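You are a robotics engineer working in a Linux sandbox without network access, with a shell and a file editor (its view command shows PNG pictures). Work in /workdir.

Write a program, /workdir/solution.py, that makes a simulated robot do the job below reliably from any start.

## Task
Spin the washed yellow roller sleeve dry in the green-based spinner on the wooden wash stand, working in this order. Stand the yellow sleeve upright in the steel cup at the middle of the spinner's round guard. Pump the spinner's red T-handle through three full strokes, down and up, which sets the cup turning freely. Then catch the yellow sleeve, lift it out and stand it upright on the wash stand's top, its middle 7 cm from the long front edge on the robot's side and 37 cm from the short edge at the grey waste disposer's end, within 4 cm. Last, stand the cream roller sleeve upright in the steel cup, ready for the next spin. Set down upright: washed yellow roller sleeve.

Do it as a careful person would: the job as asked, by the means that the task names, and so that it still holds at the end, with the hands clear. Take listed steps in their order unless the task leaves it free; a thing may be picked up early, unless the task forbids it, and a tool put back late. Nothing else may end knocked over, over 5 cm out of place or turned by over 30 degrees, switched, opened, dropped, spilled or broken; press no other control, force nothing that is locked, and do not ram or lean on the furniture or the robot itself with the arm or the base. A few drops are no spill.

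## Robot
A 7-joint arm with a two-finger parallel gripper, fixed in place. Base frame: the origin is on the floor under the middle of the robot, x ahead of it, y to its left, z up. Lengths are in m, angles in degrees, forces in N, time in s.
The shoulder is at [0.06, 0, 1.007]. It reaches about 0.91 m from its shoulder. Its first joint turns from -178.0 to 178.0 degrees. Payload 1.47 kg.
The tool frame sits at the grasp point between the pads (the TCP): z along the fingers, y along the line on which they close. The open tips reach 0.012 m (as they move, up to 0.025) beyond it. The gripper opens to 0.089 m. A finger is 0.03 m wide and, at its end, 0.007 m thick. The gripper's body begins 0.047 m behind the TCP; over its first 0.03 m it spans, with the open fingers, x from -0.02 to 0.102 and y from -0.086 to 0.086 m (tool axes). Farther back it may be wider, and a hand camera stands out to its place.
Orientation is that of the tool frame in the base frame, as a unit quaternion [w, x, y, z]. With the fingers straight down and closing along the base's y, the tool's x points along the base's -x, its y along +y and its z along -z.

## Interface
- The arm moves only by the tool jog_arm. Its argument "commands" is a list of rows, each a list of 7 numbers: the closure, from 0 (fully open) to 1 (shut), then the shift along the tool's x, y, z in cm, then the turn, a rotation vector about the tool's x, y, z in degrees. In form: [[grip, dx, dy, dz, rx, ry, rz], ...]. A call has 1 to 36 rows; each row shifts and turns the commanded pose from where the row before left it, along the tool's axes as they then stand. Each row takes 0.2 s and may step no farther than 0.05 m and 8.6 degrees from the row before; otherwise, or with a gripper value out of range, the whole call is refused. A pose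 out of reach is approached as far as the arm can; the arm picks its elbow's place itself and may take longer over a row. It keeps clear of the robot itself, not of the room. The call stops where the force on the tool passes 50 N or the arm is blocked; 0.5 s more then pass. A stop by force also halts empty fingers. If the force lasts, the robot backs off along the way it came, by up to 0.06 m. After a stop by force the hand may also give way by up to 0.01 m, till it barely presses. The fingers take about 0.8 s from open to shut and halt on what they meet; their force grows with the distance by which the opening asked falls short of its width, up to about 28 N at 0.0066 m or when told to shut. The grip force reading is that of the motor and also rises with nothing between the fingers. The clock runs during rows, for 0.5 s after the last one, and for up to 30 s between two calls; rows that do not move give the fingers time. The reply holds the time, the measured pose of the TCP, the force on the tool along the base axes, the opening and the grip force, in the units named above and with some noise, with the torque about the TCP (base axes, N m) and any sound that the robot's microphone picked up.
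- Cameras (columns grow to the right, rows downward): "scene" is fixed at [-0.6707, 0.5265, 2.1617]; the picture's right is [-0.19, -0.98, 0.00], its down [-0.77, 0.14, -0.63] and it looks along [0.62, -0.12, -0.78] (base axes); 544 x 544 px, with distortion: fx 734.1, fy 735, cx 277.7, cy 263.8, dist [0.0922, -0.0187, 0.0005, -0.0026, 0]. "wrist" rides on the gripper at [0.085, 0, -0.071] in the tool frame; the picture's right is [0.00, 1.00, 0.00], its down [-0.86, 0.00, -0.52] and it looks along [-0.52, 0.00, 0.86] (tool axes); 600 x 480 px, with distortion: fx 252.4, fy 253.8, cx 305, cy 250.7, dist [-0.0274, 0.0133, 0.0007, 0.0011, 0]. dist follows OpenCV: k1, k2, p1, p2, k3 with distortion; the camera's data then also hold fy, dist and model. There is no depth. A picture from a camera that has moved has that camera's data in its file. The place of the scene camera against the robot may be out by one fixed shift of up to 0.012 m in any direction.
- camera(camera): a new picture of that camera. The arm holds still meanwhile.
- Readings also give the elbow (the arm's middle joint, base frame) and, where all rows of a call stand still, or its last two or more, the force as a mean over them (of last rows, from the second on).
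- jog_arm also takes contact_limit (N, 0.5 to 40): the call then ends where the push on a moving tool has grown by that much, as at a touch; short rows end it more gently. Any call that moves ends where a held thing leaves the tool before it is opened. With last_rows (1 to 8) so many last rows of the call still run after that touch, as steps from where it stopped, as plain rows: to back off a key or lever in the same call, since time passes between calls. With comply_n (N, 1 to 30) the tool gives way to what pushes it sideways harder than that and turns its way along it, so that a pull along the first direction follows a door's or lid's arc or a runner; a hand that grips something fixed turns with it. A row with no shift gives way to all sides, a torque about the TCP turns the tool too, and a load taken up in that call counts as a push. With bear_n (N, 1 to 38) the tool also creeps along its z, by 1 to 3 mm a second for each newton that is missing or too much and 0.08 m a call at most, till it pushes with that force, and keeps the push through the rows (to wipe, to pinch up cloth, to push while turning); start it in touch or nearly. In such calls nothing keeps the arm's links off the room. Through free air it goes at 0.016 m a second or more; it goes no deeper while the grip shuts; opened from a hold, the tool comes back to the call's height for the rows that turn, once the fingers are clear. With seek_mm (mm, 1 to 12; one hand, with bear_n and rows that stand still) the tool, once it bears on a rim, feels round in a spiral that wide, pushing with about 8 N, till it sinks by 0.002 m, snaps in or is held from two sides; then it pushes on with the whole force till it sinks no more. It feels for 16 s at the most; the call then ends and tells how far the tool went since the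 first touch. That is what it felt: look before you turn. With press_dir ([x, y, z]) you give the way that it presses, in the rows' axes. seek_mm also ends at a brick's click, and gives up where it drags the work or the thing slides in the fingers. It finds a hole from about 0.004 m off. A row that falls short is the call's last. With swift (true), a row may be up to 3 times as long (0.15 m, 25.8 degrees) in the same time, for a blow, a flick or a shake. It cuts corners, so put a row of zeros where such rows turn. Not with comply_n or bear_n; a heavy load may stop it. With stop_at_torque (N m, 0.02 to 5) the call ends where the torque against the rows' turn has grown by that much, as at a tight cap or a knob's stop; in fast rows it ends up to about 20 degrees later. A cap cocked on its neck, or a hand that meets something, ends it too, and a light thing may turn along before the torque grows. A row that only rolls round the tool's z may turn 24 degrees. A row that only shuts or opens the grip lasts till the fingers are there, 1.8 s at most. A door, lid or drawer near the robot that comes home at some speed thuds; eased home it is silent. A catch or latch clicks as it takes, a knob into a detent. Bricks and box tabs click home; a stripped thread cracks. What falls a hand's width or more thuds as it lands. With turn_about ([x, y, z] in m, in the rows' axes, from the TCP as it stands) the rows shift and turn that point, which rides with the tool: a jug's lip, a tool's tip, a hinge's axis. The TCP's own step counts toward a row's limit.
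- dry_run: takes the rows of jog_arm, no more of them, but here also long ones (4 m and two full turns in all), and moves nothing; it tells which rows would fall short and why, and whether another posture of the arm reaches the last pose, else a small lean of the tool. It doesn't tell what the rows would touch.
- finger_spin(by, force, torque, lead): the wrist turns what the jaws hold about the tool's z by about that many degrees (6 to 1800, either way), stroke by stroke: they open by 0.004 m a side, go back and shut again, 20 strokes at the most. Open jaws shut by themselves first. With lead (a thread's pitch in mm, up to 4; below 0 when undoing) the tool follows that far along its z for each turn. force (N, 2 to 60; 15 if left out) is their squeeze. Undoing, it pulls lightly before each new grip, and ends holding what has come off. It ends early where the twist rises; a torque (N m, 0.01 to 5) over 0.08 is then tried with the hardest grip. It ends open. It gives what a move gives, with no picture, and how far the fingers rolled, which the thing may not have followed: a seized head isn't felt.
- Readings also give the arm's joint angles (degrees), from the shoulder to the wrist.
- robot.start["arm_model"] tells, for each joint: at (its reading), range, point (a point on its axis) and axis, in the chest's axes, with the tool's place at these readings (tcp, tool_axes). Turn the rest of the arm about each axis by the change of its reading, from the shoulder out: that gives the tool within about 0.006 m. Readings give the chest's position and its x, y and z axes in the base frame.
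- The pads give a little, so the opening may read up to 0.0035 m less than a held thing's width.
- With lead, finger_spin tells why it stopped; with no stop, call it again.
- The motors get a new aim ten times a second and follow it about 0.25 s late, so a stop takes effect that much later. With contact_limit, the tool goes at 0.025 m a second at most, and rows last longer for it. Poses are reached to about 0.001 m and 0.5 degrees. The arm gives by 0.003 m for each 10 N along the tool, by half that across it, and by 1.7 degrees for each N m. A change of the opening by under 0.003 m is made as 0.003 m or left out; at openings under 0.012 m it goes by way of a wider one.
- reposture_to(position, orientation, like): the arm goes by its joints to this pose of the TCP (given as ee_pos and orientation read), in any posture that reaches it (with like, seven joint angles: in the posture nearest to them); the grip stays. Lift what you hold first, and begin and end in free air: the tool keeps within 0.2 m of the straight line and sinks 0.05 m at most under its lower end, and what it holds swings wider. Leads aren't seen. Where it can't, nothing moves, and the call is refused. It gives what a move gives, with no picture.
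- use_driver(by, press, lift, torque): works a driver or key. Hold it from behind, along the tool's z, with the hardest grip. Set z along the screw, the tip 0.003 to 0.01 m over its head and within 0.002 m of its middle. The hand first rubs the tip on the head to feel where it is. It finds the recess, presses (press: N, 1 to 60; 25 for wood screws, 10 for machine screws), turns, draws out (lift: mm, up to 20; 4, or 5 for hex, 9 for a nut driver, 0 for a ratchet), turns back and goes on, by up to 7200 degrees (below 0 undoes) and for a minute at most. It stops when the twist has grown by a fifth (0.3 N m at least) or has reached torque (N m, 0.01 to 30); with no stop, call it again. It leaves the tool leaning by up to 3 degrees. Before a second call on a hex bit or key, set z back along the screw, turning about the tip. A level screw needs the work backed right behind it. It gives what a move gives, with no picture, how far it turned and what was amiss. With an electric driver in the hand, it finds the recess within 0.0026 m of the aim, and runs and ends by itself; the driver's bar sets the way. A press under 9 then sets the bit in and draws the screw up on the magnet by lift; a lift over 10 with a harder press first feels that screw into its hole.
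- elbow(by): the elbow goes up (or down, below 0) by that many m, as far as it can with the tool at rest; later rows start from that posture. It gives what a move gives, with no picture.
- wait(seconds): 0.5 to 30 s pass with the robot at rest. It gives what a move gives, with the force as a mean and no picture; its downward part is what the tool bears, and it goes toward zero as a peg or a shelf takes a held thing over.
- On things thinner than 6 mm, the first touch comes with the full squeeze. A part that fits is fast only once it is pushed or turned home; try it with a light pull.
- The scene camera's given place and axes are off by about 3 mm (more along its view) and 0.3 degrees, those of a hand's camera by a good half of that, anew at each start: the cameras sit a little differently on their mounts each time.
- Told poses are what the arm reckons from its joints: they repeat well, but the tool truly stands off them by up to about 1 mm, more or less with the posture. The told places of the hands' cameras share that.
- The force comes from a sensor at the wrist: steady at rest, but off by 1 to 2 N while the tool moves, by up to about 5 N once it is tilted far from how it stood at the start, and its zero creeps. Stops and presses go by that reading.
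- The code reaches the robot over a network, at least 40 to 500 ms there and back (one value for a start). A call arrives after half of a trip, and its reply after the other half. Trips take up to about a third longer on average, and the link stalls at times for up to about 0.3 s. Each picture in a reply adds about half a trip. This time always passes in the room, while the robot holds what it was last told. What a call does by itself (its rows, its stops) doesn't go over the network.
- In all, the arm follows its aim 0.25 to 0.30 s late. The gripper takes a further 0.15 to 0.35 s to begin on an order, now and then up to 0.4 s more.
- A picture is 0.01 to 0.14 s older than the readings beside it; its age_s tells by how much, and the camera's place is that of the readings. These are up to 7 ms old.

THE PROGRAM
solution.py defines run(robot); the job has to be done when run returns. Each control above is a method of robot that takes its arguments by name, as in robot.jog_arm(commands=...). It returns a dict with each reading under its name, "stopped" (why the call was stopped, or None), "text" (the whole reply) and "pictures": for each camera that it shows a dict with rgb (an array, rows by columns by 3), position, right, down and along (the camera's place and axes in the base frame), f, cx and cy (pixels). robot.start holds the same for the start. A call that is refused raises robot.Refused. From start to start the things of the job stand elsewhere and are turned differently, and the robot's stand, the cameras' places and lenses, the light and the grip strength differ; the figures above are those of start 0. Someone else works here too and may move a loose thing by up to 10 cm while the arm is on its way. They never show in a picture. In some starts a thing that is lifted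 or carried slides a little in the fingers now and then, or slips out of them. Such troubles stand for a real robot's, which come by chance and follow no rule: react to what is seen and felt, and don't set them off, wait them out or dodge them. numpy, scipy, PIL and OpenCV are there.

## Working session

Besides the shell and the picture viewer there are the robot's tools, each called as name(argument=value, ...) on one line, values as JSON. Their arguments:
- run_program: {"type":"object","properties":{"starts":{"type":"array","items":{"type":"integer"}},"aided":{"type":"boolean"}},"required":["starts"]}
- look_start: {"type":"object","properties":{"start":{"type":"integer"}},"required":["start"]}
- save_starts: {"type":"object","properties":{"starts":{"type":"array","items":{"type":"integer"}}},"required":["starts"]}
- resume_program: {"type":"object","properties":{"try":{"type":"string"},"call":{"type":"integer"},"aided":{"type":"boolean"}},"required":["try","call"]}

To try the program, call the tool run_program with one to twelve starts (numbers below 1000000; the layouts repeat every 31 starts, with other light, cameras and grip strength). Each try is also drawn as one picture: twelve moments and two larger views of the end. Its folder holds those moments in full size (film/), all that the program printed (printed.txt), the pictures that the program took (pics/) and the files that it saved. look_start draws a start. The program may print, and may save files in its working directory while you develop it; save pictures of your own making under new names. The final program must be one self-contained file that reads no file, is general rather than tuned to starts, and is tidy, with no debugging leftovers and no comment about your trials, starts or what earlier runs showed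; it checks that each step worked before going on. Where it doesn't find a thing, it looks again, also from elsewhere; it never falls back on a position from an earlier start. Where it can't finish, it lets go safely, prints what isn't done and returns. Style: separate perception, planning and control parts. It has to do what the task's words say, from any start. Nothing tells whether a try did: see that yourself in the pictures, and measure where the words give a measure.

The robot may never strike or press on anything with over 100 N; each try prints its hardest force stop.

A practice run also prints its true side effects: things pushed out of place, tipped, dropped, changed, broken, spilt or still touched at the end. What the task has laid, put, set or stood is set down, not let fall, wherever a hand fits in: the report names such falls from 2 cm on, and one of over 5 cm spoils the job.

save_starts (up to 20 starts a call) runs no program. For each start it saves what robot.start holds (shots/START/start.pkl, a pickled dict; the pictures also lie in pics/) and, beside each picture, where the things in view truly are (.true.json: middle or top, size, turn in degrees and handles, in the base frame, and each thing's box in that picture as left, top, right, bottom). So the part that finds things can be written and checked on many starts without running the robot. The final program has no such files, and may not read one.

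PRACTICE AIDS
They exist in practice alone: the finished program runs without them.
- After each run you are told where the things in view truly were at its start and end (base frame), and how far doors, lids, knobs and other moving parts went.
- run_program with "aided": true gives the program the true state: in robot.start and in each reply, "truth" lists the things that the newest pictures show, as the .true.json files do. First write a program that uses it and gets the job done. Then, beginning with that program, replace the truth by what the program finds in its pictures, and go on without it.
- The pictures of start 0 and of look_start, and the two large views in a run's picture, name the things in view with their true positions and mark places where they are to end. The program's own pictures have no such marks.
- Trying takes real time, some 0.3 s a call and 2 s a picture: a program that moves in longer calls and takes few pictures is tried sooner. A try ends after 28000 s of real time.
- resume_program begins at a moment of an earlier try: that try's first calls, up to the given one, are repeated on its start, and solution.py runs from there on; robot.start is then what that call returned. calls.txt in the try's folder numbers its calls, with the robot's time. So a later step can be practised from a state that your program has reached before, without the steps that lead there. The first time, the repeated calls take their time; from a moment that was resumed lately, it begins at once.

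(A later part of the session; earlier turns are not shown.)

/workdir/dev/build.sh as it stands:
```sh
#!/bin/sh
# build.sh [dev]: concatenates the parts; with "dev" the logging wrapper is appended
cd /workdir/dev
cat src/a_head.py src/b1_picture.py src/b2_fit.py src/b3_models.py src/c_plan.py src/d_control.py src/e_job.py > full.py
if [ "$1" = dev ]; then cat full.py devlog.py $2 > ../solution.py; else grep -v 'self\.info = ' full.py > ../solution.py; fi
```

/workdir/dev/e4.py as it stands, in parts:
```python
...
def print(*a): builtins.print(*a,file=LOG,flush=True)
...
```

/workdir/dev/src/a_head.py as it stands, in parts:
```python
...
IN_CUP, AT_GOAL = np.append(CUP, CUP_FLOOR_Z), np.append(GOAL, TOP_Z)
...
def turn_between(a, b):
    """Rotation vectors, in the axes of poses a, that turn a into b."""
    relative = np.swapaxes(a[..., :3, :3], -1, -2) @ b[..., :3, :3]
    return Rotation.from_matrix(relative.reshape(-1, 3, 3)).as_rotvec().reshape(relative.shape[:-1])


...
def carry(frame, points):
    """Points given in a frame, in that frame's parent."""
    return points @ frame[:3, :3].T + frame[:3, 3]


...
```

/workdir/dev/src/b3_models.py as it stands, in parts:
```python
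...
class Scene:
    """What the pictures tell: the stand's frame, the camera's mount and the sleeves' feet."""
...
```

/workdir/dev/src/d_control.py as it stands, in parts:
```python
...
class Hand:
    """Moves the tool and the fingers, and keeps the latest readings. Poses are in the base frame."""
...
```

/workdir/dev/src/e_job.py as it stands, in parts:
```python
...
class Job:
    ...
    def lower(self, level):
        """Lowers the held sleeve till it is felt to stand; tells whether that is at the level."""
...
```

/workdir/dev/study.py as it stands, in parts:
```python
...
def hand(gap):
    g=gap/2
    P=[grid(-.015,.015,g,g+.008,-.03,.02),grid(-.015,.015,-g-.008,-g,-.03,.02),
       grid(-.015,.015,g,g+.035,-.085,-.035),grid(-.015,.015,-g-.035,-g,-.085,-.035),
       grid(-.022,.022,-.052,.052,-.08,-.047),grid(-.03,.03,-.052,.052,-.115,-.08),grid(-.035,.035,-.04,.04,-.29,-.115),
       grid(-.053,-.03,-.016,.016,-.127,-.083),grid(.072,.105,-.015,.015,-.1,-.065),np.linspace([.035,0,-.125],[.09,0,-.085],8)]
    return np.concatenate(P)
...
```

```bash
cd /workdir/dev/src; cat c_plan.py
```

```text
# ======================================================================================
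# Planning
# ======================================================================================

def box(x, y, z):
    """An upright solid: middle (3), half sizes (3) and the radius of its upright edges."""
    return [np.mean(x), np.mean(y), np.mean(z), np.ptp(x) / 2, np.ptp(y) / 2, np.ptp(z) / 2, 0]


def post(middle, radius, z):
    return [middle[0], middle[1], np.mean(z), 0, 0, np.ptp(z) / 2, radius]


def distance(points, solids):
    """From points (..., 3) to the nearest solid; 0 inside one."""
    x, y, z = np.moveaxis(points.astype(np.float32), -1, 0).copy()
    least = np.full(x.shape, 9, np.float32)
    for cx, cy, cz, hx, hy, hz, round_off in np.asarray(solids, np.float32):
        dx, dy = np.maximum(np.abs(x - cx) - hx, 0), np.maximum(np.abs(y - cy) - hy, 0)
        flat = np.maximum(np.sqrt(dx * dx + dy * dy) - round_off, 0)
        tall = np.maximum(np.abs(z - cz) - hz, 0)
        np.minimum(least, flat * flat + tall * tall, out=least)
    return np.sqrt(least)


def sleeve_solid(foot):
    return post(foot, 0.03, (foot[2], foot[2] + SLEEVE_HEIGHT))


HANDLE_SOLID = box(HANDLE[0] + np.array([-1, 1]) * HANDLE_RADIUS,
                   HANDLE[1] + np.array([-1, 1]) * HANDLE_HALF,
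                   HANDLE[2] + np.array([-1, 1]) * HANDLE_RADIUS)
PLUNGER = [HANDLE_SOLID, post(HANDLE, BARREL_RADIUS, (TOP_Z, HANDLE[2]))]
FURNITURE = [
    box((-0.4, 0.4), (-0.2, 0.2), (0, TOP_Z + 0.015)),           # stand, with the tools on it
    box(BASE_X, BASE_Y, (TOP_Z, BASE_Z)),
    post(CUP, GUARD_RADIUS + 0.001, (TOP_Z, GUARD_Z)),
    post(DISPOSER, 0.1, (TOP_Z, 1.18)),
    box((0.1, 0.2), (-0.045, 0.005), (0.97, 1.03)),              # the disposer's outlet
    box((-0.355, -0.045), (-0.058, 0.22), (1.337, 1.8)),         # water heater
    box((-0.28, -0.24), (-0.08, 0), (1.385, 1.425)),             # its knob
    box((-0.105, -0.075), (-0.068, 0), (1.395, 1.435)),          # its switch
    box((-2, 2), (0.15, 1), (0, 3)),                             # wall and pipes
    box((0.4, 2), (-0.2, 1), (0, 3)),                            # side wall, behind the doorway
    box((0.4, 2), (-2, -1.07), (0, 3)),                          # and before it
    box((0.58, 2), (-0.28, 0), (0, 3)),                          # open door
    box((-1.2, -0.46), (-0.45, 0.2), (0, 0.92)),                 # sink
    box((-0.9, -0.55), (-0.1, 0.2), (0, 1.3)),                   # tap
]

# The room that sleeves may take up as long as their places are not known.
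UNSEEN = box((-0.42, 0.2), (-0.22, 0.1), (TOP_Z, 1.14))

# The robot's own stand, mast and head, in its base frame.
ROBOT_BODY = [post((-0.11, 0.175), 0.035, (0.7, 1.55)), box((-0.14, -0.02), (0.07, 0.28), (1.48, 1.6)),
              box((-0.16, 0.165), (-0.13, 0.235), (0, 0.745)), post((0.06, 0), 0.055, (0.7, 0.95))]

# The arm's links with all joints at zero, from the shoulder: joint, two ends and radius.
LINKS = [(0, (0, -0.075, 0), (0, 0.075, 0), 0.053),
         (1, (0, 0.07, 0.03), (0, 0, 0.17), 0.052),
         (2, (0, 0, 0.17), (0.04, -0.06, 0.28), 0.05),
         (2, (0.0525, -0.07, 0.293), (0.0525, 0.075, 0.293), 0.052),
         (3, (0.0525, 0.075, 0.293), (-0.025, 0.06, 0.36), 0.047),
         (3, (-0.025, 0.06, 0.36), (-0.025, 0, 0.43), 0.047),
         (4, (-0.025, 0, 0.43), (-0.025, -0.055, 0.58), 0.043),
         (4, (-0.025, -0.055, 0.6355), (-0.025, 0.025, 0.6355), 0.045),
         (5, (-0.025, 0, 0.6355), (-0.101, 0, 0.6355), 0.047),
         (5, (-0.101, 0, 0.6355), (-0.101, 0, 0.68), 0.041)]
HAND_HULL = np.array([(0, -0.045, -0.005, 0.025), (0, 0.045, -0.005, 0.025), (0, -0.05, -0.06, 0.038),
                      (0, 0.05, -0.06, 0.038), (-0.005, 0, -0.11, 0.055), (0, 0, -0.16, 0.043),
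                      (0.085, 0, -0.085, 0.025)])


def hand_spheres(gap):
    """The hand as spheres (x, y, z, radius) in the tool frame."""
    spheres = [(0, 0, -0.15, 0.042), (0, 0, -0.185, 0.042), (0, 0, -0.22, 0.042),
               (-0.04, 0, -0.095, 0.02), (-0.04, 0, -0.115, 0.02),
               (0.088, 0, -0.083, 0.021), (0.065, 0, -0.102, 0.01), (0.048, 0, -0.115, 0.01)]
    tip = 0.025 - 0.013 * (gap / OPEN_GAP) ** 2 - 0.006
    for side in (-1, 1):
        y = side * gap / 2
        spheres += [(x, y + side * 0.004, z, 0.008) for x in (-0.009, 0.009) for z in (tip, tip - 0.022)]
        spheres += [(0, y + side * 0.014, -0.04, 0.018), (0, y + side * 0.02, -0.06, 0.02),
                    (0, side * 0.055, -0.085, 0.015), (0, side * 0.015, -0.125, 0.037)]
        spheres += [(0, side * y, -0.069, 0.023) for y in (0.012, 0.035)]
        spheres += [(0, side * y, -0.095, 0.03) for y in (0.01, 0.028)]
    return np.array(spheres)


def sleeve_spheres(sleeve):
    """A sleeve with this pose (origin at its foot, z along it) as spheres."""
    around = np.arange(8) * np.pi / 4
    ends = [vectors(0.026 * np.cos(around), 0.026 * np.sin(around), z) for z in (0.004, SLEEVE_HEIGHT - 0.004)]
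    core = vectors(0, 0, np.linspace(0.03, SLEEVE_HEIGHT - 0.03, 7))
    return np.column_stack([carry(sleeve, np.concatenate(ends + [core])), [0.004] * 16 + [0.03] * 7])


OPEN_HAND = hand_spheres(OPEN_GAP)


def tool_room(starts, ends, spheres, solids):
    """The least room that spheres which ride on the tool have on straight moves."""
    far = np.linalg.norm(ends[:, :3, 3] - starts[:, :3, 3], axis=1).max()
    wide = np.linalg.norm(turn_between(starts, ends), axis=1).max()
    shares = np.linspace(0, 1, int(np.ceil(max(far / 0.02, wide / 0.15))) + 1)
    poses = blend(starts[:, None], ends[:, None], shares)
    middles = spheres[:, :3] @ np.swapaxes(poses[..., :3, :3], -1, -2) + poses[..., None, :3, 3]
    return (distance(middles, solids) - spheres[:, 3]).min((1, 2))


class Arm:
    """The arm's kinematics and bulk, in the base frame, for many postures (n, 7) at once."""

    def __init__(self, start):
        model = start["arm_model"]
        chest = pose(np.array(start["chest axes"]).T, start["chest position"])
        self.at, self.limits = np.radians(model["at"]), np.radians(model["range"])
        self.points = carry(chest, np.array(model["point"]))
        axes = np.array(model["axis"]) @ chest[:3, :3].T
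        self.axes = axes / np.linalg.norm(axes, axis=1, keepdims=True)
        self.cross = np.cross(np.eye(3), self.axes[:, None])
        tool_axes = Rotation.from_matrix(np.array(model["tool_axes"]).T).as_matrix()
        self.tool = chest @ pose(tool_axes, model["tcp"])

        upright = np.linalg.inv(self.links(np.zeros((1, 7)))[0])
        spheres = [(link, *carry(upright[link], self.points[0] + middle), radius)
                   for link, a, b, radius in LINKS
                   for middle in np.linspace(a, b, int(np.linalg.norm(np.subtract(a, b)) / 0.055) + 2)]
        spheres += [(6, *carry(self.tool, sphere[:3]), sphere[3]) for sphere in HAND_HULL]
        spheres = np.array(spheres)
        self.link, self.middles, self.radii = spheres[:, 0].astype(int), spheres[:, 1:4], spheres[:, 4]
        self.pairs = np.nonzero(self.link[None] - np.maximum(self.link[:, None], 1) >= 3)

    def links(self, joints):
        """How each link has moved from where it stood at the model's readings."""
        change = (joints - self.at)[..., None, None]
        axes = np.eye(3) + np.sin(change) * self.cross + (1 - np.cos(change)) * (self.cross @ self.cross)
        moves = pose(axes, self.points - np.einsum("nkij,kj->nki", axes, self.points))
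        for k in range(1, 7):
            moves[:, k] = moves[:, k - 1] @ moves[:, k]
        return moves

    def track(self, joints, goals):
        """The smallest joint step that takes the tool to nearby goals, as jogging does."""
        for _ in range(2):
            moves = self.links(joints)
            tool = moves[:, 6] @ self.tool
            axes = np.einsum("nkij,kj->nki", moves[..., :3, :3], self.axes)
            points = np.einsum("nkij,kj->nki", moves[..., :3, :3], self.points) + moves[..., :3, 3]
            effect = np.concatenate([np.cross(axes, tool[:, None, :3, 3] - points), axes], 2)
            twist = np.cross(tool[:, :3, :3], goals[:, :3, :3], axis=1).sum(2) / 2
            error = np.concatenate([goals[:, :3, 3] - tool[:, :3, 3], twist], 1)
            gram = np.swapaxes(effect, 1, 2) @ effect + 2e-5 * np.eye(6)
            joints = joints + (effect @ np.linalg.solve(gram, error[..., None]))[..., 0]
        return joints, np.linalg.norm(error[:, :3], axis=1)

    def spheres(self, joints):
        moves = self.links(joints)[:, self.link]
        return np.einsum("nkij,kj->nki", moves[..., :3, :3], self.middles) + moves[..., :3, 3]

    def own_room(self, middles):
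        """The least room between the arm's parts, and between them and the robot's body."""
        a, b = self.pairs
        middles = middles.astype(np.float32)
        square = (middles ** 2).sum(2)
        apart = square[:, a] + square[:, b] - 2 * (middles @ np.swapaxes(middles, 1, 2))[:, a, b]
        moving = self.link >= 2
        return np.minimum((np.sqrt(np.abs(apart)) - self.radii[a] - self.radii[b]).min(1),
                          (distance(middles[:, moving], ROBOT_BODY) - self.radii[moving]).min(1))


class Stage(NamedTuple):
    """A free move of the tool, and after it one of the routes (n, k, 4, 4)."""
    routes: np.ndarray
    merits: np.ndarray
    solids: list
    held: Optional[np.ndarray] = None      # the pose of a carried sleeve in the tool frame


class Branches:
    """States of the arm that a search has reached, with the poses that lead there."""

    def __init__(self):
        self.joints, self.poses = np.zeros((0, 7)), np.zeros((0, 4, 4))
        self.grades, self.costs, self.ways = np.zeros(0), np.zeros(0), []

    def add(self, joints, poses, grades, costs, ways):
        self.joints, self.poses = np.concatenate([self.joints, joints]), np.concatenate([self.poses, poses])
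        self.grades, self.costs = np.append(self.grades, grades), np.append(self.costs, costs)
        self.ways += ways

    def promise(self):
        """Scores that favour states with good grades, short ways and few others like them."""
        cells = np.round(np.column_stack([self.poses[:, :3, 3] / 0.12, self.joints[:, 2::2] / 0.7]))
        _, cell, crowd = np.unique(cells, axis=0, return_inverse=True, return_counts=True)
        return 5 * self.grades - 0.1 * self.costs - np.log(crowd[cell.ravel()])


class Planner:
    """Finds straight tool moves that the arm can follow with room to spare.

    Moves are graded: 1 means all the room that is wished for, 0 a touch or a joint's limit.
    """
    ARM_ROOM, OWN_ROOM, JOINT_ROOM = 0.04, 0.025, np.radians(14)
    EMPTY_ROOM, CARRY_ROOM = 0.035, 0.025
    GOOD, USABLE, BATCH, ROUNDS = 0.85, 0.35, 200, 30

    def __init__(self, arm, stand, random):
        self.arm, self.stand, self.random = arm, stand, random

    def follow(self, joints, starts, ends, solids):
        """The postures at the end of straight moves, and the grades of these moves for the arm."""
        arm, joints = self.arm, joints.copy()
        grades = np.ones(len(joints))
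        to_stand, links = np.linalg.inv(self.stand), arm.link < 6
        far = np.linalg.norm(ends[:, :3, 3] - starts[:, :3, 3], axis=1)
        wide = np.linalg.norm(turn_between(starts, ends), axis=1)
        steps = np.ceil(np.maximum(np.maximum(far / 0.03, wide / 0.13), 1))
        for step in range(1, int(steps.max()) + 1):
            live = np.nonzero((grades > 0.2) & (steps >= step))[0]
            if not len(live):
                break
            goals = self.stand @ blend(starts[live], ends[live], step / steps[live])
            moved, miss = arm.track(joints[live], goals)
            middles = arm.spheres(moved)
            room = distance(carry(to_stand, middles[:, links]), solids) - arm.radii[links]
            to_limit = np.minimum(moved - arm.limits[:, 0], arm.limits[:, 1] - moved)
            pace = np.abs(moved - joints[live]).max(1)
            grades[live] = np.min([grades[live], room.min(1) / self.ARM_ROOM,
                                   arm.own_room(middles) / self.OWN_ROOM, to_limit.min(1) / self.JOINT_ROOM,
                                   (0.55 - pace) / 0.25, 2 - miss / 0.01], 0)
            joints[live] = moved
        return joints, grades

    def follow_routes(self, joints, routes, solids):
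        """As follow, for routes (n, k, 4, 4) that the tool stands at the beginning of."""
        joints, grades = joints.copy(), np.ones(len(routes))
        for leg in range(routes.shape[1] - 1):
            live = np.nonzero(grades > 0.2)[0]
            if len(live):
                joints[live], got = self.follow(joints[live], routes[live, leg], routes[live, leg + 1], solids)
                grades[live] = np.minimum(grades[live], got)
        return joints, grades

    def travel(self, joints, starts, ends, stage):
        """As follow, for free moves, where the hand and its load need room too."""
        spheres, wished = OPEN_HAND, self.EMPTY_ROOM
        if stage.held is not None:
            spheres, wished = loaded_hand(stage.held), self.CARRY_ROOM
        joints, grades = self.follow(joints, starts, ends, stage.solids)
        live = np.nonzero(grades > 0.2)[0]
        if len(live):
            starts, ends = starts[live], ends[live]
            wished = np.clip(tool_room(starts, starts, spheres, stage.solids), 0.01, wished)
            grades[live] = np.minimum(grades[live], tool_room(starts, ends, spheres, stage.solids) / wished)
        return joints, grades

    def draw(self, scores):
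        weights = np.exp(scores - scores.max())
        return self.random.choice(len(scores), self.BATCH, p=weights / weights.sum())

    def try_routes(self, stage, tree, next_tree):
        nodes, picks = self.draw(tree.promise()), self.draw(6 * stage.merits)
        routes = stage.routes[picks]
        arrived, grades = self.travel(tree.joints[nodes], tree.poses[nodes], routes[:, 0], stage)
        costs = (tree.costs[nodes] + np.linalg.norm(arrived - tree.joints[nodes], axis=1)
                 + 8 * np.linalg.norm(np.diff(routes[:, :, :3, 3], axis=1), axis=2).sum(1))
        live = grades > self.USABLE
        arrived[live], got = self.follow_routes(arrived[live], routes[live], stage.solids)
        grades[live] = np.minimum(grades[live], got)
        keep = np.nonzero(grades > self.USABLE)[0]
        shortfall = stage.merits.max() - stage.merits[picks]
        grades = np.min([grades, tree.grades[nodes], 1 - 1.5 * shortfall], 0)
        next_tree.add(arrived[keep], routes[keep, -1], grades[keep], (costs + 10 * shortfall)[keep],
                      [tree.ways[nodes[k]] + [routes[k]] for k in keep])

    def grow(self, stage, tree):
        """Adds random moves, which lead round things and also shift the arm's posture."""
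        random, count = self.random, self.BATCH
        nodes = self.draw(tree.promise())
        vias = blend(tree.poses[nodes], stage.routes[self.draw(6 * stage.merits), 0], random.uniform(0, 1, count))
        if stage.held is None:
            vias[:, :3, :3] = vias[:, :3, :3] @ turn(random.normal(0, [0.45, 0.45, 1.0], (count, 3)))
            vias[:, :3, 3] += random.normal(0, 0.1, (count, 3))
            vias[:, 2, 3] = np.maximum(vias[:, 2, 3], 1.1)
        else:
            vias[:, :3, :3] = turn(vectors(0, 0, random.normal(0, 0.35, count))) @ vias[:, :3, :3]
            vias[:, :3, 3] += random.normal(0, 0.05, (count, 3))
            level = random.random(count) < 0.5
            vias[level, 2, 3] = tree.poses[nodes[level], 2, 3]
        arrived, grades = self.travel(tree.joints[nodes], tree.poses[nodes], vias, stage)
        spheres = OPEN_HAND if stage.held is None else loaded_hand(stage.held)
        grades = np.min([grades, tree.grades[nodes], tool_room(vias, vias, spheres, stage.solids) / 0.025], 0)
        keep = np.nonzero(grades > self.USABLE)[0]
        costs = tree.costs[nodes] + 1 + np.linalg.norm(arrived - tree.joints[nodes], axis=1)
        tree.add(arrived[keep], vias[keep], grades[keep], costs[keep],
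                 [tree.ways[nodes[k]] + [vias[k]] for k in keep])

    def plan(self, joints, tool, stages):
        """For each stage the poses of its free move and the chosen route."""
        trees = [Branches() for _ in range(len(stages) + 1)]
        trees[0].add(joints[None], tool[None], 1, 0, [[]])
        done = trees[-1]
        for round_ in range(self.ROUNDS):
            for stage, tree, next_tree in zip(stages, trees, trees[1:]):
                if tree.ways:
                    self.try_routes(stage, tree, next_tree)
                    self.grow(stage, tree)
            if done.ways and round_ > 0 and done.grades.max() > self.GOOD - 0.015 * round_:
                break
        if not done.ways:
            raise NoWay("the arm has no clear way")
        best = np.argmax(done.grades - 0.015 * done.costs)
        self.info = (round_, done.grades[best], done.costs[best])
        steps, way = [], []
        for item in done.ways[best]:
            if item.ndim == 2:
                way.append(item)
            else:
                steps.append((way, item))
                way = []
        return steps


def side_axes(pitch, yaw, camera_side=-1):
    """Tool axes that point at the wall, down by pitch and turned by yaw; camera below or above."""
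    pitch, yaw = np.broadcast_arrays(np.radians(pitch), np.radians(yaw))
    ahead, up = vectors(-np.sin(yaw), np.cos(yaw), 0), np.array([0, 0, 1])
    z = ahead * np.cos(pitch)[..., None] - up * np.sin(pitch)[..., None]
    x = (ahead * np.sin(pitch)[..., None] + up * np.cos(pitch)[..., None]) * np.asarray(camera_side)[..., None]
    return np.stack([x, np.cross(z, x), z], -1)


GRIP_PITCH, GRIP_GAP = 25, 0.042
# The pose of a freshly gripped sleeve in the tool frame.
GRIP = np.linalg.inv(pose(side_axes(GRIP_PITCH, 0), [0, -0.006, 0.195]))
HOVER = 0.01
OVER_CUP_Z, OVER_GUARD_Z, OVER_SLEEVE_Z = CUP_RIM_Z + 0.016, GUARD_Z + 0.024, TOP_Z + SLEEVE_HEIGHT + 0.026


def loaded_hand(held):
    return np.concatenate([hand_spheres(GRIP_GAP), sleeve_spheres(held)])


def holding(foot, yaw):
    """The tool's poses that stand a held sleeve upright with its foot there."""
    return pose(turn(vectors(0, 0, np.radians(yaw))), foot) @ np.linalg.inv(GRIP)


def backed_off(poses, back, up):
    ahead = poses[..., :3, 2] * [1, 1, 0]
    ahead = ahead / np.linalg.norm(ahead, axis=-1, keepdims=True)
    return shifted(poses, vectors(0, 0, up) - ahead * np.asarray(back)[..., None])


def best_routes(poses, merits):
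    keep = merits > merits.max() - 0.35
    return np.stack(poses, 1)[keep], merits[keep]


def table_routes(random, foot, solids, leeway):
    """Routes that take a sleeve off the top (before it, at it, lifted) and their merits.

    With leeway, the sleeve may stand that far from the foot where this gives more room.
    """
    count = 800
    yaw, astray = random.uniform(-85, 85, count), leeway * random.choice([0, 0, 0.5, 1], count)
    bearing = random.uniform(0, 2 * np.pi, count)
    at = holding(foot + vectors(astray * np.cos(bearing), astray * np.sin(bearing), 0), yaw)
    before = backed_off(at, random.uniform(0.07, 0.11, count), random.uniform(0.01, 0.09, count))
    lift = random.choice([TOP_Z + 0.06, OVER_GUARD_Z, OVER_SLEEVE_Z], count, p=[0.2, 0.4, 0.4]) - TOP_Z
    lifted = shifted(at, vectors(0, 0, lift))
    room = np.min([tool_room(before, at, OPEN_HAND, solids),
                   tool_room(at, lifted, hand_spheres(GRIP_GAP), solids),
                   tool_room(lifted, lifted, loaded_hand(GRIP), solids)], 0)
    return best_routes([before, at, lifted], np.minimum(room / 0.03, 1) - 0.05 * (yaw / 85) ** 2 - 8 * astray)


def cup_routes(random, solids):
    """Routes that take a sleeve from the cup (before it, at it, above, beside, outside, lifted)."""
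    count = 2500
    yaw = random.uniform(-60, 60, count)
    at = holding([*CUP, CUP_FLOOR_Z], yaw)
    before = backed_off(at, random.uniform(0.07, 0.12, count), random.uniform(0.02, 0.08, count))
    above = shifted(at, [0, 0, OVER_CUP_Z - CUP_FLOOR_Z])
    beside = backed_off(above, random.uniform(0.02, 0.035, count), OVER_GUARD_Z - OVER_CUP_Z)
    bearing, reach = random.uniform(-1.5, 1.5, count), random.uniform(0.05, 0.16, count)
    outer = shifted(beside, vectors(reach * np.sin(bearing), -reach * np.cos(bearing), 0))
    lifted = shifted(outer, vectors(0, 0, random.choice([0, OVER_SLEEVE_Z - OVER_GUARD_Z], count, p=[0.25, 0.75])))
    hand = hand_spheres(GRIP_GAP)
    room = np.min([tool_room(before, at, OPEN_HAND, solids), tool_room(at, above, hand, solids),
                   tool_room(above, beside, hand, solids),
                   tool_room(beside, outer, loaded_hand(GRIP), solids),
                   tool_room(outer, lifted, loaded_hand(GRIP), solids)], 0)
    merits = np.minimum(room / 0.024, 1) - 0.05 * (yaw / 60) ** 2
    return best_routes([before, at, above, beside, outer, lifted], merits)


def sleeve_routes(random, foot, solids, leeway=0.0):
    return cup_routes(random, solids) if in_cup(foot) else table_routes(random, foot, solids, leeway)


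def pump_routes(random, solids):
    """Routes that push the handle with the level edge of the shut fingertips, and their merits.

    The poses are: before it, over it, pushed down, over it and before it.
    """
    count = 3000
    pitch, yaw = random.uniform(35, 75, count), random.uniform(-45, 50, count)
    side, along = random.choice([-1, 1], count), random.uniform(-0.025, 0.015, count)
    axes = side_axes(pitch, yaw) @ turn(vectors(0, 0, side * np.pi / 2))
    lowest_edge = (axes @ vectors(0, -side * FINGER_THICKNESS, FINGER_REACH)[..., None])[..., 0]
    over = pose(axes, HANDLE + vectors(0, along, HANDLE_RADIUS + HOVER) - lowest_edge)
    before, down = shifted(over, -0.05 * axes[:, :, 2]), shifted(over, [0, 0, -HOVER - STROKE])
    room = np.min([tool_room(before, before, OPEN_HAND, solids + PLUNGER),
                   tool_room(before, over, hand_spheres(0), solids),
                   tool_room(over, down, hand_spheres(0), solids)], 0)
    merits = (np.minimum(room / 0.025, 1) - 0.15 * (yaw / 50) ** 2 - 0.05 * ((along + 0.005) / 0.02) ** 2
              - 0.1 * ((75 - pitch) / 40) ** 2)
    return best_routes([before, over, down, over, before], merits)


def rising_routes(random, tool):
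    """Poses close to the tool's that are clear of wherever a sleeve may stand, and their merits."""
    shifts = random.uniform([-0.04, -0.12, 0.02], [0.04, 0, 0.2], (400, 3))
    poses = shifted(tool, shifts)
    room = tool_room(poses, poses, OPEN_HAND, FURNITURE + [UNSEEN])
    return best_routes([poses], np.minimum(room / 0.025, 1) - np.linalg.norm(shifts * [3, 1, 0.5], axis=1))


WORK_AREA = np.array([(x, -0.17, z) for x in (-0.38, 0.1) for z in (TOP_Z, 1.13)]
                     + [(-0.34, 0.07, GUARD_Z), (-0.1, 0.03, 1.14), (*CUP, CUP_FLOOR_Z + SLEEVE_HEIGHT)])
SPINNER = np.array([(x, y, z) for x in (-0.345, -0.09) for y in (-0.11, 0.07) for z in (BASE_Z, 1.1)] + [HANDLE])


def view_routes(random, camera, targets, solids, reach, elevation, azimuth):
    """Tool poses from which the hand's camera shows all the targets, and their merits."""
    count = 4000
    pitch, yaw = random.uniform(*elevation, count), random.uniform(*azimuth, count)
    sight = side_axes(pitch, yaw)
    roll = random.choice([0, np.pi], count) + random.normal(0, 0.6, count)
    axes = sight @ turn(vectors(0, 0, roll)) @ turn(random.normal([0, 0.17, 0], [0.15, 0.15, 0], (count, 3)))
    middle = (targets.min(0) + targets.max(0)) / 2
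    eyes = middle - sight[:, :, 2] * random.uniform(*reach, (count, 1))
    poses = pose(axes, eyes - axes @ camera[:3, 3])
    seen = (targets - eyes[:, None]) @ (axes @ camera[:3, :3])
    right, down = seen[..., 0] / seen[..., 2], seen[..., 1] / seen[..., 2]
    poses = poses[((seen[..., 2] > 0) & (np.abs(right) < 1.05) & (down > -0.9) & (down < 0.15)).all(1)]
    if not len(poses):
        raise NoWay("the hand's camera has no place to look from")
    return best_routes([poses], np.minimum(tool_room(poses, poses, OPEN_HAND, solids) / 0.04, 1))
```

```bash
cd /workdir/dev/src; cat d_control.py e_job.py
```

```text
# ======================================================================================
# Control
# ======================================================================================

class Hand:
    """Moves the tool and the fingers, and keeps the latest readings. Poses are in the base frame."""

    def __init__(self, robot):
        self.robot, self.readings = robot, robot.start
        self.closure = 0.0
        self.up = self.pose[2, :3]

    @property
    def pose(self):
        w, x, y, z = self.readings["orientation"]
        return pose(Rotation.from_quat([x, y, z, w]).as_matrix(), self.readings["ee_pos"])

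    @property
    def joints(self):
        return np.radians(self.readings["joint angles"])

    @property
    def gap(self):
        return self.readings["finger_gap"]

    @property
    def squeeze(self):
        return self.readings["finger_force"]

    def jog(self, steps, **options):
        """Runs steps (shift in m and turn in radians, along the tool's axes); tells why it stopped."""
        rows = [[self.closure, *(100 * step[:3]).tolist(), *np.degrees(step[3:]).tolist()] for step in steps]
        for first in range(0, len(rows), 36):
            self.readings = self.robot.jog_arm(commands=rows[first:first + 36], **options)
            if self.readings["stopped"]:
                break
        return self.readings["stopped"]

    def move(self, goal, pace=1.0):
        """Goes straight to a pose through free air, starting and ending softly; tells why it stopped."""
        start = self.pose
        twist = turn_between(start, goal)
        size = max(np.linalg.norm(goal[:3, 3] - start[:3, 3]) / 0.04, np.linalg.norm(twist) / 0.14) / pace
        count = int(np.ceil(size)) + 2 if size > 0.3 else 1
        speeds = np.minimum(np.minimum(np.arange(count), np.arange(count)[::-1]) * 0.5 + 0.3, 1)
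        speeds = speeds if speeds.sum() >= size else np.insert(speeds, count // 2, 1)
        poses = blend(start, goal, np.append(0, np.cumsum(speeds)) / speeds.sum())
        shifts = np.einsum("nji,nj->ni", poses[:-1, :3, :3], np.diff(poses[:, :3, 3], axis=0))
        turns = twist * (speeds / speeds.sum())[:, None]
        stopped = self.jog(np.vstack([np.hstack([shifts, turns]), np.zeros(6)]))
        self.up = self.pose[2, :3]
        return stopped

    def climb(self, heights, **options):
        """Steps the commanded pose straight up or down, however a load bends the arm meanwhile."""
        return self.jog(np.outer(heights, np.append(self.up, np.zeros(3))), **options)

    def set_gap(self, gap):
        """Drives the fingers to an opening and waits till they are there or at rest."""
        self.closure = float(np.clip(1 - gap / OPEN_GAP, 0, 1))
        for _ in range(4):
            earlier = self.gap
            self.jog(np.zeros((4, 6)))
            if abs(self.gap - gap) < 0.002 or abs(self.gap - earlier) < 0.0005:
                break

    def look(self, camera="wrist"):
        return Picture(self.robot.camera(camera=camera)["pictures"][camera], self.pose)


def steps(length, size):
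    """Equal steps, of a size at most, that add up to a length."""
    count = int(np.ceil(abs(length) / size))
    return [length / max(count, 1)] * count


# ======================================================================================
# The job
# ======================================================================================

class Job:
    """Carries out the steps, looking before and after each one."""
    ATTEMPTS, PROBES, TOUCH = 7, 70, 2.0

    def __init__(self, robot):
        self.hand, self.arm = Hand(robot), Arm(robot.start)
        self.random = np.random.default_rng(0)
        self.scene_picture, first = (Picture(robot.start["pictures"][camera], self.hand.pose)
                                     for camera in ("scene", "wrist"))
        self.scene, self.views = Scene(first), [first]
        self.held = None
        self.strokes = 0

    # ---- Moving ----------------------------------------------------------------------

    @property
    def tool(self):
        return np.linalg.inv(self.scene.stand) @ self.hand.pose

    @property
    def planner(self):
        return Planner(self.arm, self.scene.stand, self.random)

    def plan(self, *stages):
        return self.planner.plan(self.hand.joints, self.tool, stages)

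    def sleeve_solids(self, but=None):
        return [sleeve_solid(foot) for name, foot in self.scene.feet.items() if name != but]

    def go(self, *goals, pace=1.0):
        for goal in goals:
            stopped = self.hand.move(self.scene.stand @ goal, pace)
            if stopped or np.linalg.norm((self.tool - goal)[:3, 3]) > 0.01:
                raise Setback(f"the arm was held up: {stopped or 'it fell short'}")

    # ---- Looking ---------------------------------------------------------------------

    def face(self, bearing):
        """Rolls the hand where it is, so that its camera looks as nearly as it can along a bearing."""
        rolls = np.radians(np.arange(-260, 261, 10))
        routes = self.tool @ pose(turn(vectors(0, 0, np.outer(rolls, [0, 0.5, 1]))), np.zeros(3))
        stage = Stage(routes, None, FURNITURE + [UNSEEN])
        joints, grades = np.tile(self.hand.joints, (len(rolls), 1)), 0.6
        for leg in range(2):
            joints, got = self.planner.travel(joints, routes[:, leg], routes[:, leg + 1], stage)
            grades = np.minimum(grades, got)
        facing = -routes[:, 2, :2, 0] @ [np.cos(bearing), np.sin(bearing)]
        self.go(*routes[np.argmax(2 * grades + 0.3 * facing - 0.02 * abs(rolls)), 1:])

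    def view(self, targets, reach, elevation, azimuth=(-50, 50)):
        """Takes a picture that shows the targets, keeping above the work area while a sleeve is missing."""
        solids = FURNITURE + PLUNGER + self.sleeve_solids()
        stages = []
        if len(self.scene.feet) < len(SLEEVE_RADIUS):
            if tool_room(self.tool[None], self.tool[None], OPEN_HAND, [UNSEEN])[0] < 0.015:
                stages.append(Stage(*rising_routes(self.random, self.tool), solids))
            solids = solids + [UNSEEN]
        stages.append(Stage(*view_routes(self.random, self.scene.mount, targets, solids, reach, elevation, azimuth),
                            solids))
        for way, route in self.plan(*stages):
            self.go(*way, *route)
        return self.hand.look()

    def find_spinner(self):
        """Finds the stand by its colours and then by its edges, looking round till both agree."""
        scene = self.scene
        scene.stand, quality = find_stand([self.scene_picture] + self.views, self.random)
        for offset in np.radians([0, 110, -110, 0, 0]):
            if len(self.views) > 1 and quality > 0.7:
                self.views.append(self.view(WORK_AREA, (0.45, 0.6), (35, 65)))
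            else:
                x, y = (CUP + HANDLE[:2]) / 2 - self.tool[:2, 3]
                self.face(np.arctan2(y, x) + offset)
                self.views.append(self.hand.look())
            scene.stand, quality = find_stand([self.scene_picture] + self.views, self.random)
            if scene.fit_stand(self.views[1:]):
                return
        raise Unfinished("the spinner was not found")

    def look_over(self):
        """Finds both sleeves afresh, from one side after another if need be."""
        for azimuth in ((-50, 50), (10, 55), (-55, -10), (-20, 20)):
            picture = self.view(WORK_AREA, (0.35, 0.6), (35, 65), azimuth)
            self.scene.feet.clear()
            missing = [name for name in SLEEVE_RADIUS if not self.scene.search_sleeve(name, picture)]
            if not missing:
                return picture
        raise Unfinished(f"the {missing[0]} sleeve is not seen standing on the wash stand")

    def measure_spinner(self):
        """Refines the cup's place and the camera's mount from two near views."""
        for azimuth in ((-45, -5), (5, 45)):
            self.views.append(self.view(SPINNER, (0.27, 0.38), (45, 70), azimuth))
        if not self.scene.fit_stand(self.views[1:]):
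            raise Unfinished("the spinner is not where it was seen")

    def sight_sleeve(self, name, tolerance):
        """Checks from close by that a sleeve is still in its place, and refines that place."""
        foot, share = self.scene.fit_sleeve(name, self.hand.look(), self.scene.feet[name])
        if share < 0.55 or np.linalg.norm(foot - self.scene.feet[name]) > tolerance:
            del self.scene.feet[name]
            raise Setback(f"the {name} sleeve is not where it was seen")
        self.scene.feet[name] = foot
        return foot

    # ---- Handling a sleeve -----------------------------------------------------------

    def plan_transfer(self, name, target):
        """The way to a sleeve, the route that takes it up, the way on and the route that sets it down."""
        foot, solids = self.scene.feet[name], FURNITURE + PLUNGER + self.sleeve_solids(but=name)
        routes, merits = sleeve_routes(self.random, target, solids, leeway=0.022)
        fetch, deliver = self.plan(Stage(*sleeve_routes(self.random, foot, solids), solids + [sleeve_solid(foot)]),
                                   Stage(routes[:, ::-1], merits, solids, GRIP))
        return (*fetch, *deliver)

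    def grip(self, name, before, at):
        """Closes in on a sleeve and grips it; returns the pose in which it stands."""
        axes = (at @ GRIP)[:3, :3]
        standing = pose(axes, self.sight_sleeve(name, 0.012))
        try:
            self.go(standing @ np.linalg.inv(GRIP), pace=0.5)
            standing = pose(axes, self.sight_sleeve(name, 0.008))
            self.go(standing @ np.linalg.inv(GRIP), pace=0.5)
            self.hand.set_gap(GRIP_GAP)
            if self.hand.gap > GRIP_GAP + 0.006 or self.hand.squeeze < 1:
                raise Setback(f"the fingers missed the {name} sleeve")
        except Setback:
            self.release(before)
            raise
        self.held = HeldSleeve(self.hand.look(), self.scene.mount, np.linalg.inv(self.tool) @ standing)
        return standing

    def release(self, *away):
        self.hand.set_gap(OPEN_GAP)
        self.held = None
        self.go(*away, pace=0.5)

    @property
    def foot(self):
        return (self.tool @ self.held.pose)[:3, 3]

    def check_hold(self):
        """Looks how the sleeve sits in the fingers."""
        if self.held.follow(self.hand.look()) < 0.3 and self.hand.squeeze < 1:
            raise Lost("the sleeve slipped out of the fingers")

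    def bring(self, sleeve):
        """Moves the held sleeve to a pose, allowing for how it has slid in the fingers."""
        for _ in range(4):
            stopped = self.hand.move(self.scene.stand @ sleeve @ np.linalg.inv(self.held.pose), 0.6)
            self.check_hold()
            if not stopped and np.linalg.norm(self.foot - sleeve[:3, 3]) < 0.005:
                return
        raise Setback(f"the sleeve could not be carried on: {stopped or 'the arm fell short'}")

    def lower(self, level):
        """Lowers the held sleeve till it is felt to stand; tells whether that is at the level."""
        for _ in range(3):
            drop = self.foot[2] - level
            fast = max(drop - 0.006, 0)
            stopped = self.hand.climb(steps(-fast, 0.005) + steps(fast - drop - 0.008, 0.002), contact_limit=self.TOUCH)
            if not stopped or self.foot[2] < level + 0.006:
                return True
            self.check_hold()
        return self.foot[2] < level + 0.012

    def feel_for_cup(self, seated):
        """Dips the sleeve's foot at the cup's middle, and round that, till it passes the rim."""
        offsets = grid(np.arange(-6, 7), np.arange(-8, 9)) @ np.array([[1, 0], [0.5, 0.866]]) * 0.003
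        offsets = offsets[np.argsort(np.linalg.norm(offsets * [1.7, 1], axis=1))]
        hold, count = self.held.pose, 0
        for _ in range(self.PROBES):
            aim = seated @ pose(np.eye(3), [*offsets[count], CUP_RIM_Z + 0.007 - CUP_FLOOR_Z])
            for _ in range(3):
                if np.linalg.norm((self.tool @ hold - aim)[:3, 3]) > 0.0005:
                    self.hand.move(self.scene.stand @ aim @ np.linalg.inv(hold), 0.3)
            if not self.hand.climb(steps(-0.016, 0.002), contact_limit=self.TOUCH):
                return
            self.hand.climb([CUP_RIM_Z + 0.007 - self.foot[2], 0])
            self.check_hold()
            count += 1
            if np.linalg.norm((self.held.pose - hold)[:3, 3]) > 0.003:
                hold, count = self.held.pose, 0
        raise Setback("the sleeve did not go into the cup")

    def set_down(self, standing):
        """Stands the held sleeve, from above, in the cup or on the top."""
        level = standing[2, 3]
        if in_cup(standing[:3, 3]) and self.foot[2] > CUP_RIM_Z:
            self.feel_for_cup(standing)
        elif not in_cup(standing[:3, 3]) and self.foot[2] > level + 0.03:
            self.bring(shifted(standing, [0, 0, 0.02]))
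        if not self.lower(level):
            raise Setback("the sleeve met something on its way down")

    def transfer(self, name, way_there, taking, way_on, setting):
        """Carries a sleeve as planned. If that goes wrong, the sleeve goes back the way it came."""
        self.go(*way_there, taking[0])
        standing = self.grip(name, *taking[:2])
        offset = (standing - taking[1] @ GRIP)[:3, 3]
        path = [shifted(standing, [0, 0, 0.03]), *shifted(taking[2:] @ GRIP, offset),
                *(via @ GRIP for via in way_on), *setting[:-2] @ GRIP]
        passed = []
        try:
            for sleeve in path:
                if not passed or not np.allclose(sleeve, passed[-1]):
                    self.bring(sleeve)
                    passed.append(sleeve)
                if len(passed) == 1 and self.held.slide < -0.01:
                    raise Setback("the sleeve slid too far to be carried")
            self.set_down(setting[-2] @ GRIP)
        except Lost:
            del self.scene.feet[name]
            self.release(*([] if passed else [taking[0]]))
            raise
        except Setback:
            self.put_back(passed[:0:-1], standing, taking[0])
            raise
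        self.scene.feet[name] = (setting[-2] @ GRIP)[:3, 3]
        self.release(setting[-1])

    def put_back(self, path, standing, away):
        try:
            for sleeve in path:
                self.bring(sleeve)
            self.set_down(standing)
        except Setback as trouble:
            raise Unfinished(f"a sleeve could not be put back, as {trouble}") from trouble
        self.release(away)

    def clear_the_way(self, name, target):
        """Stands the other sleeve aside, as far as it can from this one's way."""
        other, = set(SLEEVE_RADIUS) - {name}
        places = vectors(np.arange(-0.36, 0.1, 0.05), -0.165, TOP_Z)
        ends = np.array([self.scene.feet[name], target, AT_GOAL])
        room = np.linalg.norm((places[:, None] - ends)[..., :2], axis=2).min(1)
        for place in places[np.argsort(-room)[:4]]:
            if np.linalg.norm(place - self.scene.feet[other]) > 0.04:
                with suppress(NoWay):
                    return self.transfer(other, *self.plan_transfer(other, place))
        raise NoWay("the arm has no clear way")

    def put(self, name, target):
        """Sees to it that a sleeve stands at a target."""
        blocked = False
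        for attempt in range(self.ATTEMPTS + 1):
            foot = self.scene.feet[name]
            if in_cup(foot) == in_cup(target) and np.linalg.norm(foot - target) < 0.03:
                return
            if attempt == self.ATTEMPTS:
                break
            try:
                if blocked and not any(in_cup(foot) for other, foot in self.scene.feet.items() if other != name):
                    blocked = False
                    self.clear_the_way(name, target)
                else:
                    self.transfer(name, *self.plan_transfer(name, target))
            except Setback as trouble:
                blocked = isinstance(trouble, NoWay)
                print(f"Trying again: {trouble}.")
            self.look_over()
        raise Unfinished(f"the {name} sleeve did not get to its place")

    # ---- Pumping ---------------------------------------------------------------------

    def stroke(self, top, sag):
        """One stroke from just over the handle; returns by how much the arm gave way at the bottom."""
        sunk = STROKE + sag
        stopped = self.hand.climb(steps(-HOVER - 0.002, 0.006) + steps(0.022 - sunk, 0.02) + [-0.01, -0.006, -0.004, 0])
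        for _ in range(8):
            depth = top - self.tool[2, 3]
            if stopped or depth > STROKE + 0.0005:
                break
            more = max(STROKE + 0.002 - depth, 0.004)
            stopped = self.hand.climb(steps(-more, 0.006) + [0])
            sunk += more
            if top - self.tool[2, 3] < depth + 0.3 * more:
                break
        depth = top - self.tool[2, 3]
        self.hand.climb(steps((depth if stopped else sunk) + HOVER, 0.025) + [0])
        if depth < STROKE - 0.004:
            raise Setback("the handle did not go all the way down")
        if not any(self.scene.handle_is_up(self.hand.look()) for _ in range(3)):
            raise Setback("the handle is not seen back at the top")
        self.strokes += 1
        return sunk - depth

    def pump(self):
        """Pushes the handle down with the shut fingertips, and lets its spring follow them up."""
        for _ in range(self.ATTEMPTS):
            try:
                solids = FURNITURE + self.sleeve_solids()
                (way, (before, over, *_)), = self.plan(Stage(*pump_routes(self.random, solids), solids + PLUNGER))
                self.go(*way, before)
                self.hand.set_gap(0)
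                try:
                    sag = 0
                    while self.strokes < 3:
                        self.go(over, pace=0.5)
                        sag = self.stroke(over[2, 3] - HOVER, sag)
                finally:
                    self.go(before, pace=0.5)
                    self.hand.set_gap(OPEN_GAP)
            except Setback as trouble:
                print(f"Trying again: {trouble}.")
            self.look_over()
            if self.strokes == 3:
                return
        raise Unfinished(f"only {self.strokes} full strokes were made")

    # ---- The whole -------------------------------------------------------------------

    def survey(self):
        self.find_spinner()
        self.views.append(self.look_over())
        self.measure_spinner()
        self.look_over()

    def let_go(self):
        """Lowers a sleeve that is still held till it rests, and opens the hand."""
        if self.held is not None:
            self.lower(TOP_Z)
        self.hand.set_gap(OPEN_GAP)


def run(robot):
    job = Job(robot)
    tasks = [("finding the spinner and the sleeves", job.survey),
             ("standing the yellow sleeve in the cup", lambda: job.put("yellow", IN_CUP)),
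             ("pumping three strokes", job.pump),
             ("standing the yellow sleeve on the wash stand", lambda: job.put("yellow", AT_GOAL)),
             ("standing the cream sleeve in the cup", lambda: job.put("cream", IN_CUP)),
             ("checking that the yellow sleeve is still in its place", lambda: job.put("yellow", AT_GOAL))]
    for number, (_, task) in enumerate(tasks):
        try:
            task()
        except (Unfinished, robot.Refused) as trouble:
            job.let_go()
            print(f"Stopped, as {trouble}. Not done: {'; '.join(words for words, _ in tasks[number:])}.")
            return
    print("Done: the yellow sleeve is spun and stands on the wash stand, the cream one stands in the cup.")
```

```bash
cd /workdir/dev; cat > devlog.py <<'EOF'


# ---------------- development logging ----------------
import functools, pickle, time, traceback
LOG = open("log.txt", "w")
REC = []
STATE = {"depth": 0, "job": None, "n": 0, "pic": 0}
np.set_printoptions(precision=4, suppress=True, linewidth=200)


def L(*a):
    job = STATE["job"]
    clock = job.hand.readings.get("clock", 0) if job is not None and hasattr(job, "hand") else 0
    print(f"{clock:6.1f} c{STATE['n']:<3d}" + "  " * STATE["depth"], *a, file=LOG, flush=True)


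def short(v):
    if isinstance(v, Picture):
        return f"pic{getattr(v, 'num', '?')}"
    if isinstance(v, np.ndarray):
        return "P" + str(v[:3, 3]) if v.shape == (4, 4) else str(v) if v.size < 8 else f"arr{v.shape}"
    if isinstance(v, (list, tuple)):
        return "[" + ", ".join(short(x) for x in v) + "]" if len(v) < 5 and not isinstance(v, Stage) else f"seq{len(v)}"
    if isinstance(v, (float, np.floating)):
        return f"{v:.4f}"
    return str(v)


def trace(cls, name, quiet=False, after=None):
    f = getattr(cls, name)

    @functools.wraps(f)
    def g(self, *a, **k):
        if cls is Job:
            STATE["job"] = self
        if not quiet:
            L(">", name, *[short(x) for x in a][:2])
        STATE["depth"] += 1
        t = time.process_time()
        try:
            r = f(self, *a, **k)
        except Exception as e:
            STATE["depth"] -= 1
            L("!", name, repr(e))
            raise
        STATE["depth"] -= 1
        if quiet or after:
            L("=", name, after(self, a, r) if after else short(r), f"({time.process_time() - t:.1f}s)")
        return r
    setattr(cls, name, g)


for n in "face view find_spinner look_over measure_spinner grip release feel_for_cup set_down transfer put_back clear_the_way put pump let_go".split():
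    trace(Job, n)
trace(Job, "stroke", after=lambda s, a, r: short(r))
trace(Job, "lower", after=lambda s, a, r: f"{r} foot {s.foot}")
trace(Job, "bring", True, lambda s, a, r: f"aim {a[0][:3, 3]} foot {s.foot}")
trace(Planner, "plan", True, lambda s, a, r: short(s.info) + f" vias {[len(w) for w, _ in r]}")
trace(Scene, "fit_stand", True, lambda s, a, r: f"{r} {short(s.info)} cup(base) {carry(s.stand, IN_CUP)} yaw {np.degrees(np.arctan2(s.stand[1, 0], s.stand[0, 0])):.2f}")
trace(Scene, "handle_is_up", True, lambda s, a, r: f"{short(a[0])} {r} {short(s.info)}")
trace(Scene, "search_sleeve", True, lambda s, a, r: f"{a[0]} {short(a[1])} {r} {short(s.info)} {s.feet.get(a[0])}")
trace(Job, "sight_sleeve", True, lambda s, a, r: f"{a[0]} {r} base {carry(s.scene.stand, r)}")
trace(HeldSleeve, "follow", True, lambda s, a, r: f"{short(a[0])} ncc {r:.2f} slide {s.slide * 1000:.1f} tilt {np.degrees(turn_between(s.gripped, s.pose))[0]:.1f} gap {STATE['job'].hand.gap:.4f} sq {STATE['job'].hand.squeeze:.1f}")

_fit_sleeve = Scene.fit_sleeve
def fit_sleeve(self, name, picture, foot, slack=12):
    r = _fit_sleeve(self, name, picture, foot, slack)
    if slack == 12:
        L("  fit_sleeve", name, short(picture), "shift", (r[0] - foot)[:2], f"share {r[1]:.2f}")
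    return r
Scene.fit_sleeve = fit_sleeve

_find_stand = find_stand
def find_stand(pictures, random):
    r = _find_stand(pictures, random)
    L("= find_stand", carry(r[0], IN_CUP), f"yaw {np.degrees(np.arctan2(r[0][1, 0], r[0][0, 0])):.1f} q {r[1]:.2f}")
    return r

_look = Hand.look
def look(self, camera="wrist"):
    p = _look(self, camera)
    STATE["pic"] += 1
    p.num = STATE["pic"]
    job = STATE["job"]
    REC.append(dict(num=p.num, call=STATE["n"], tool=p.tool, camera=p.camera, stand=job.scene.stand, mount=job.scene.mount,
                    feet=dict(job.scene.feet), held=None if job.held is None else (job.held.gripped, job.held.pose),
                    joints=self.joints))
    return p
Hand.look = look


class Spy:
    def __init__(self, robot):
        self.robot, self.start, self.Refused = robot, robot.start, robot.Refused

    def camera(self, **k):
        STATE["n"] += 1
        r = self.robot.camera(**k)
        if "truth" in r:
            STATE["truth"] = r["truth"]
        return r

    def jog_arm(self, **k):
        STATE["n"] += 1
        r = self.robot.jog_arm(**k)
        F = np.array(r["force"])
        if r["stopped"] or np.linalg.norm(F) > 6 or "contact_limit" in k or "sound" in r["text"].lower():
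            extra = [x for x in r["text"].split("\n") if "sound" in x.lower() or "heard" in x.lower()]
            L("  jog", len(k["commands"]), "stop:", r["stopped"], "F", F, "z", r["ee_pos"][2], extra)
        return r


_run = run
def run(robot):
    t = time.process_time()
    try:
        _run(Spy(robot))
    except Exception:
        L(traceback.format_exc())
        print(traceback.format_exc()[-600:])
    L(f"cpu {time.process_time() - t:.0f}")
    pickle.dump(REC, open("rec.pkl", "wb"))
EOF
chmod +x build.sh; ./build.sh dev; cd ..; python -c "import solution" ; python -m pyflakes dev/full.py 2>&1 | head; awk 'length>120' dev/full.py | head; ls runs | tail -5; ls runs/015_* -d; ls runs/$(ls runs | tail -1)
```

```text
python3.13: No module named pyflakes
015_start8
015_start9
016_start15
016_start6
016_start8
runs/015_start10
runs/015_start11
runs/015_start12
runs/015_start13
runs/015_start14
runs/015_start15
runs/015_start16
runs/015_start28
runs/015_start8
runs/015_start9
calls.txt
film
film.png
log.txt
pics
printed.txt
rec.pkl
solution.py
```

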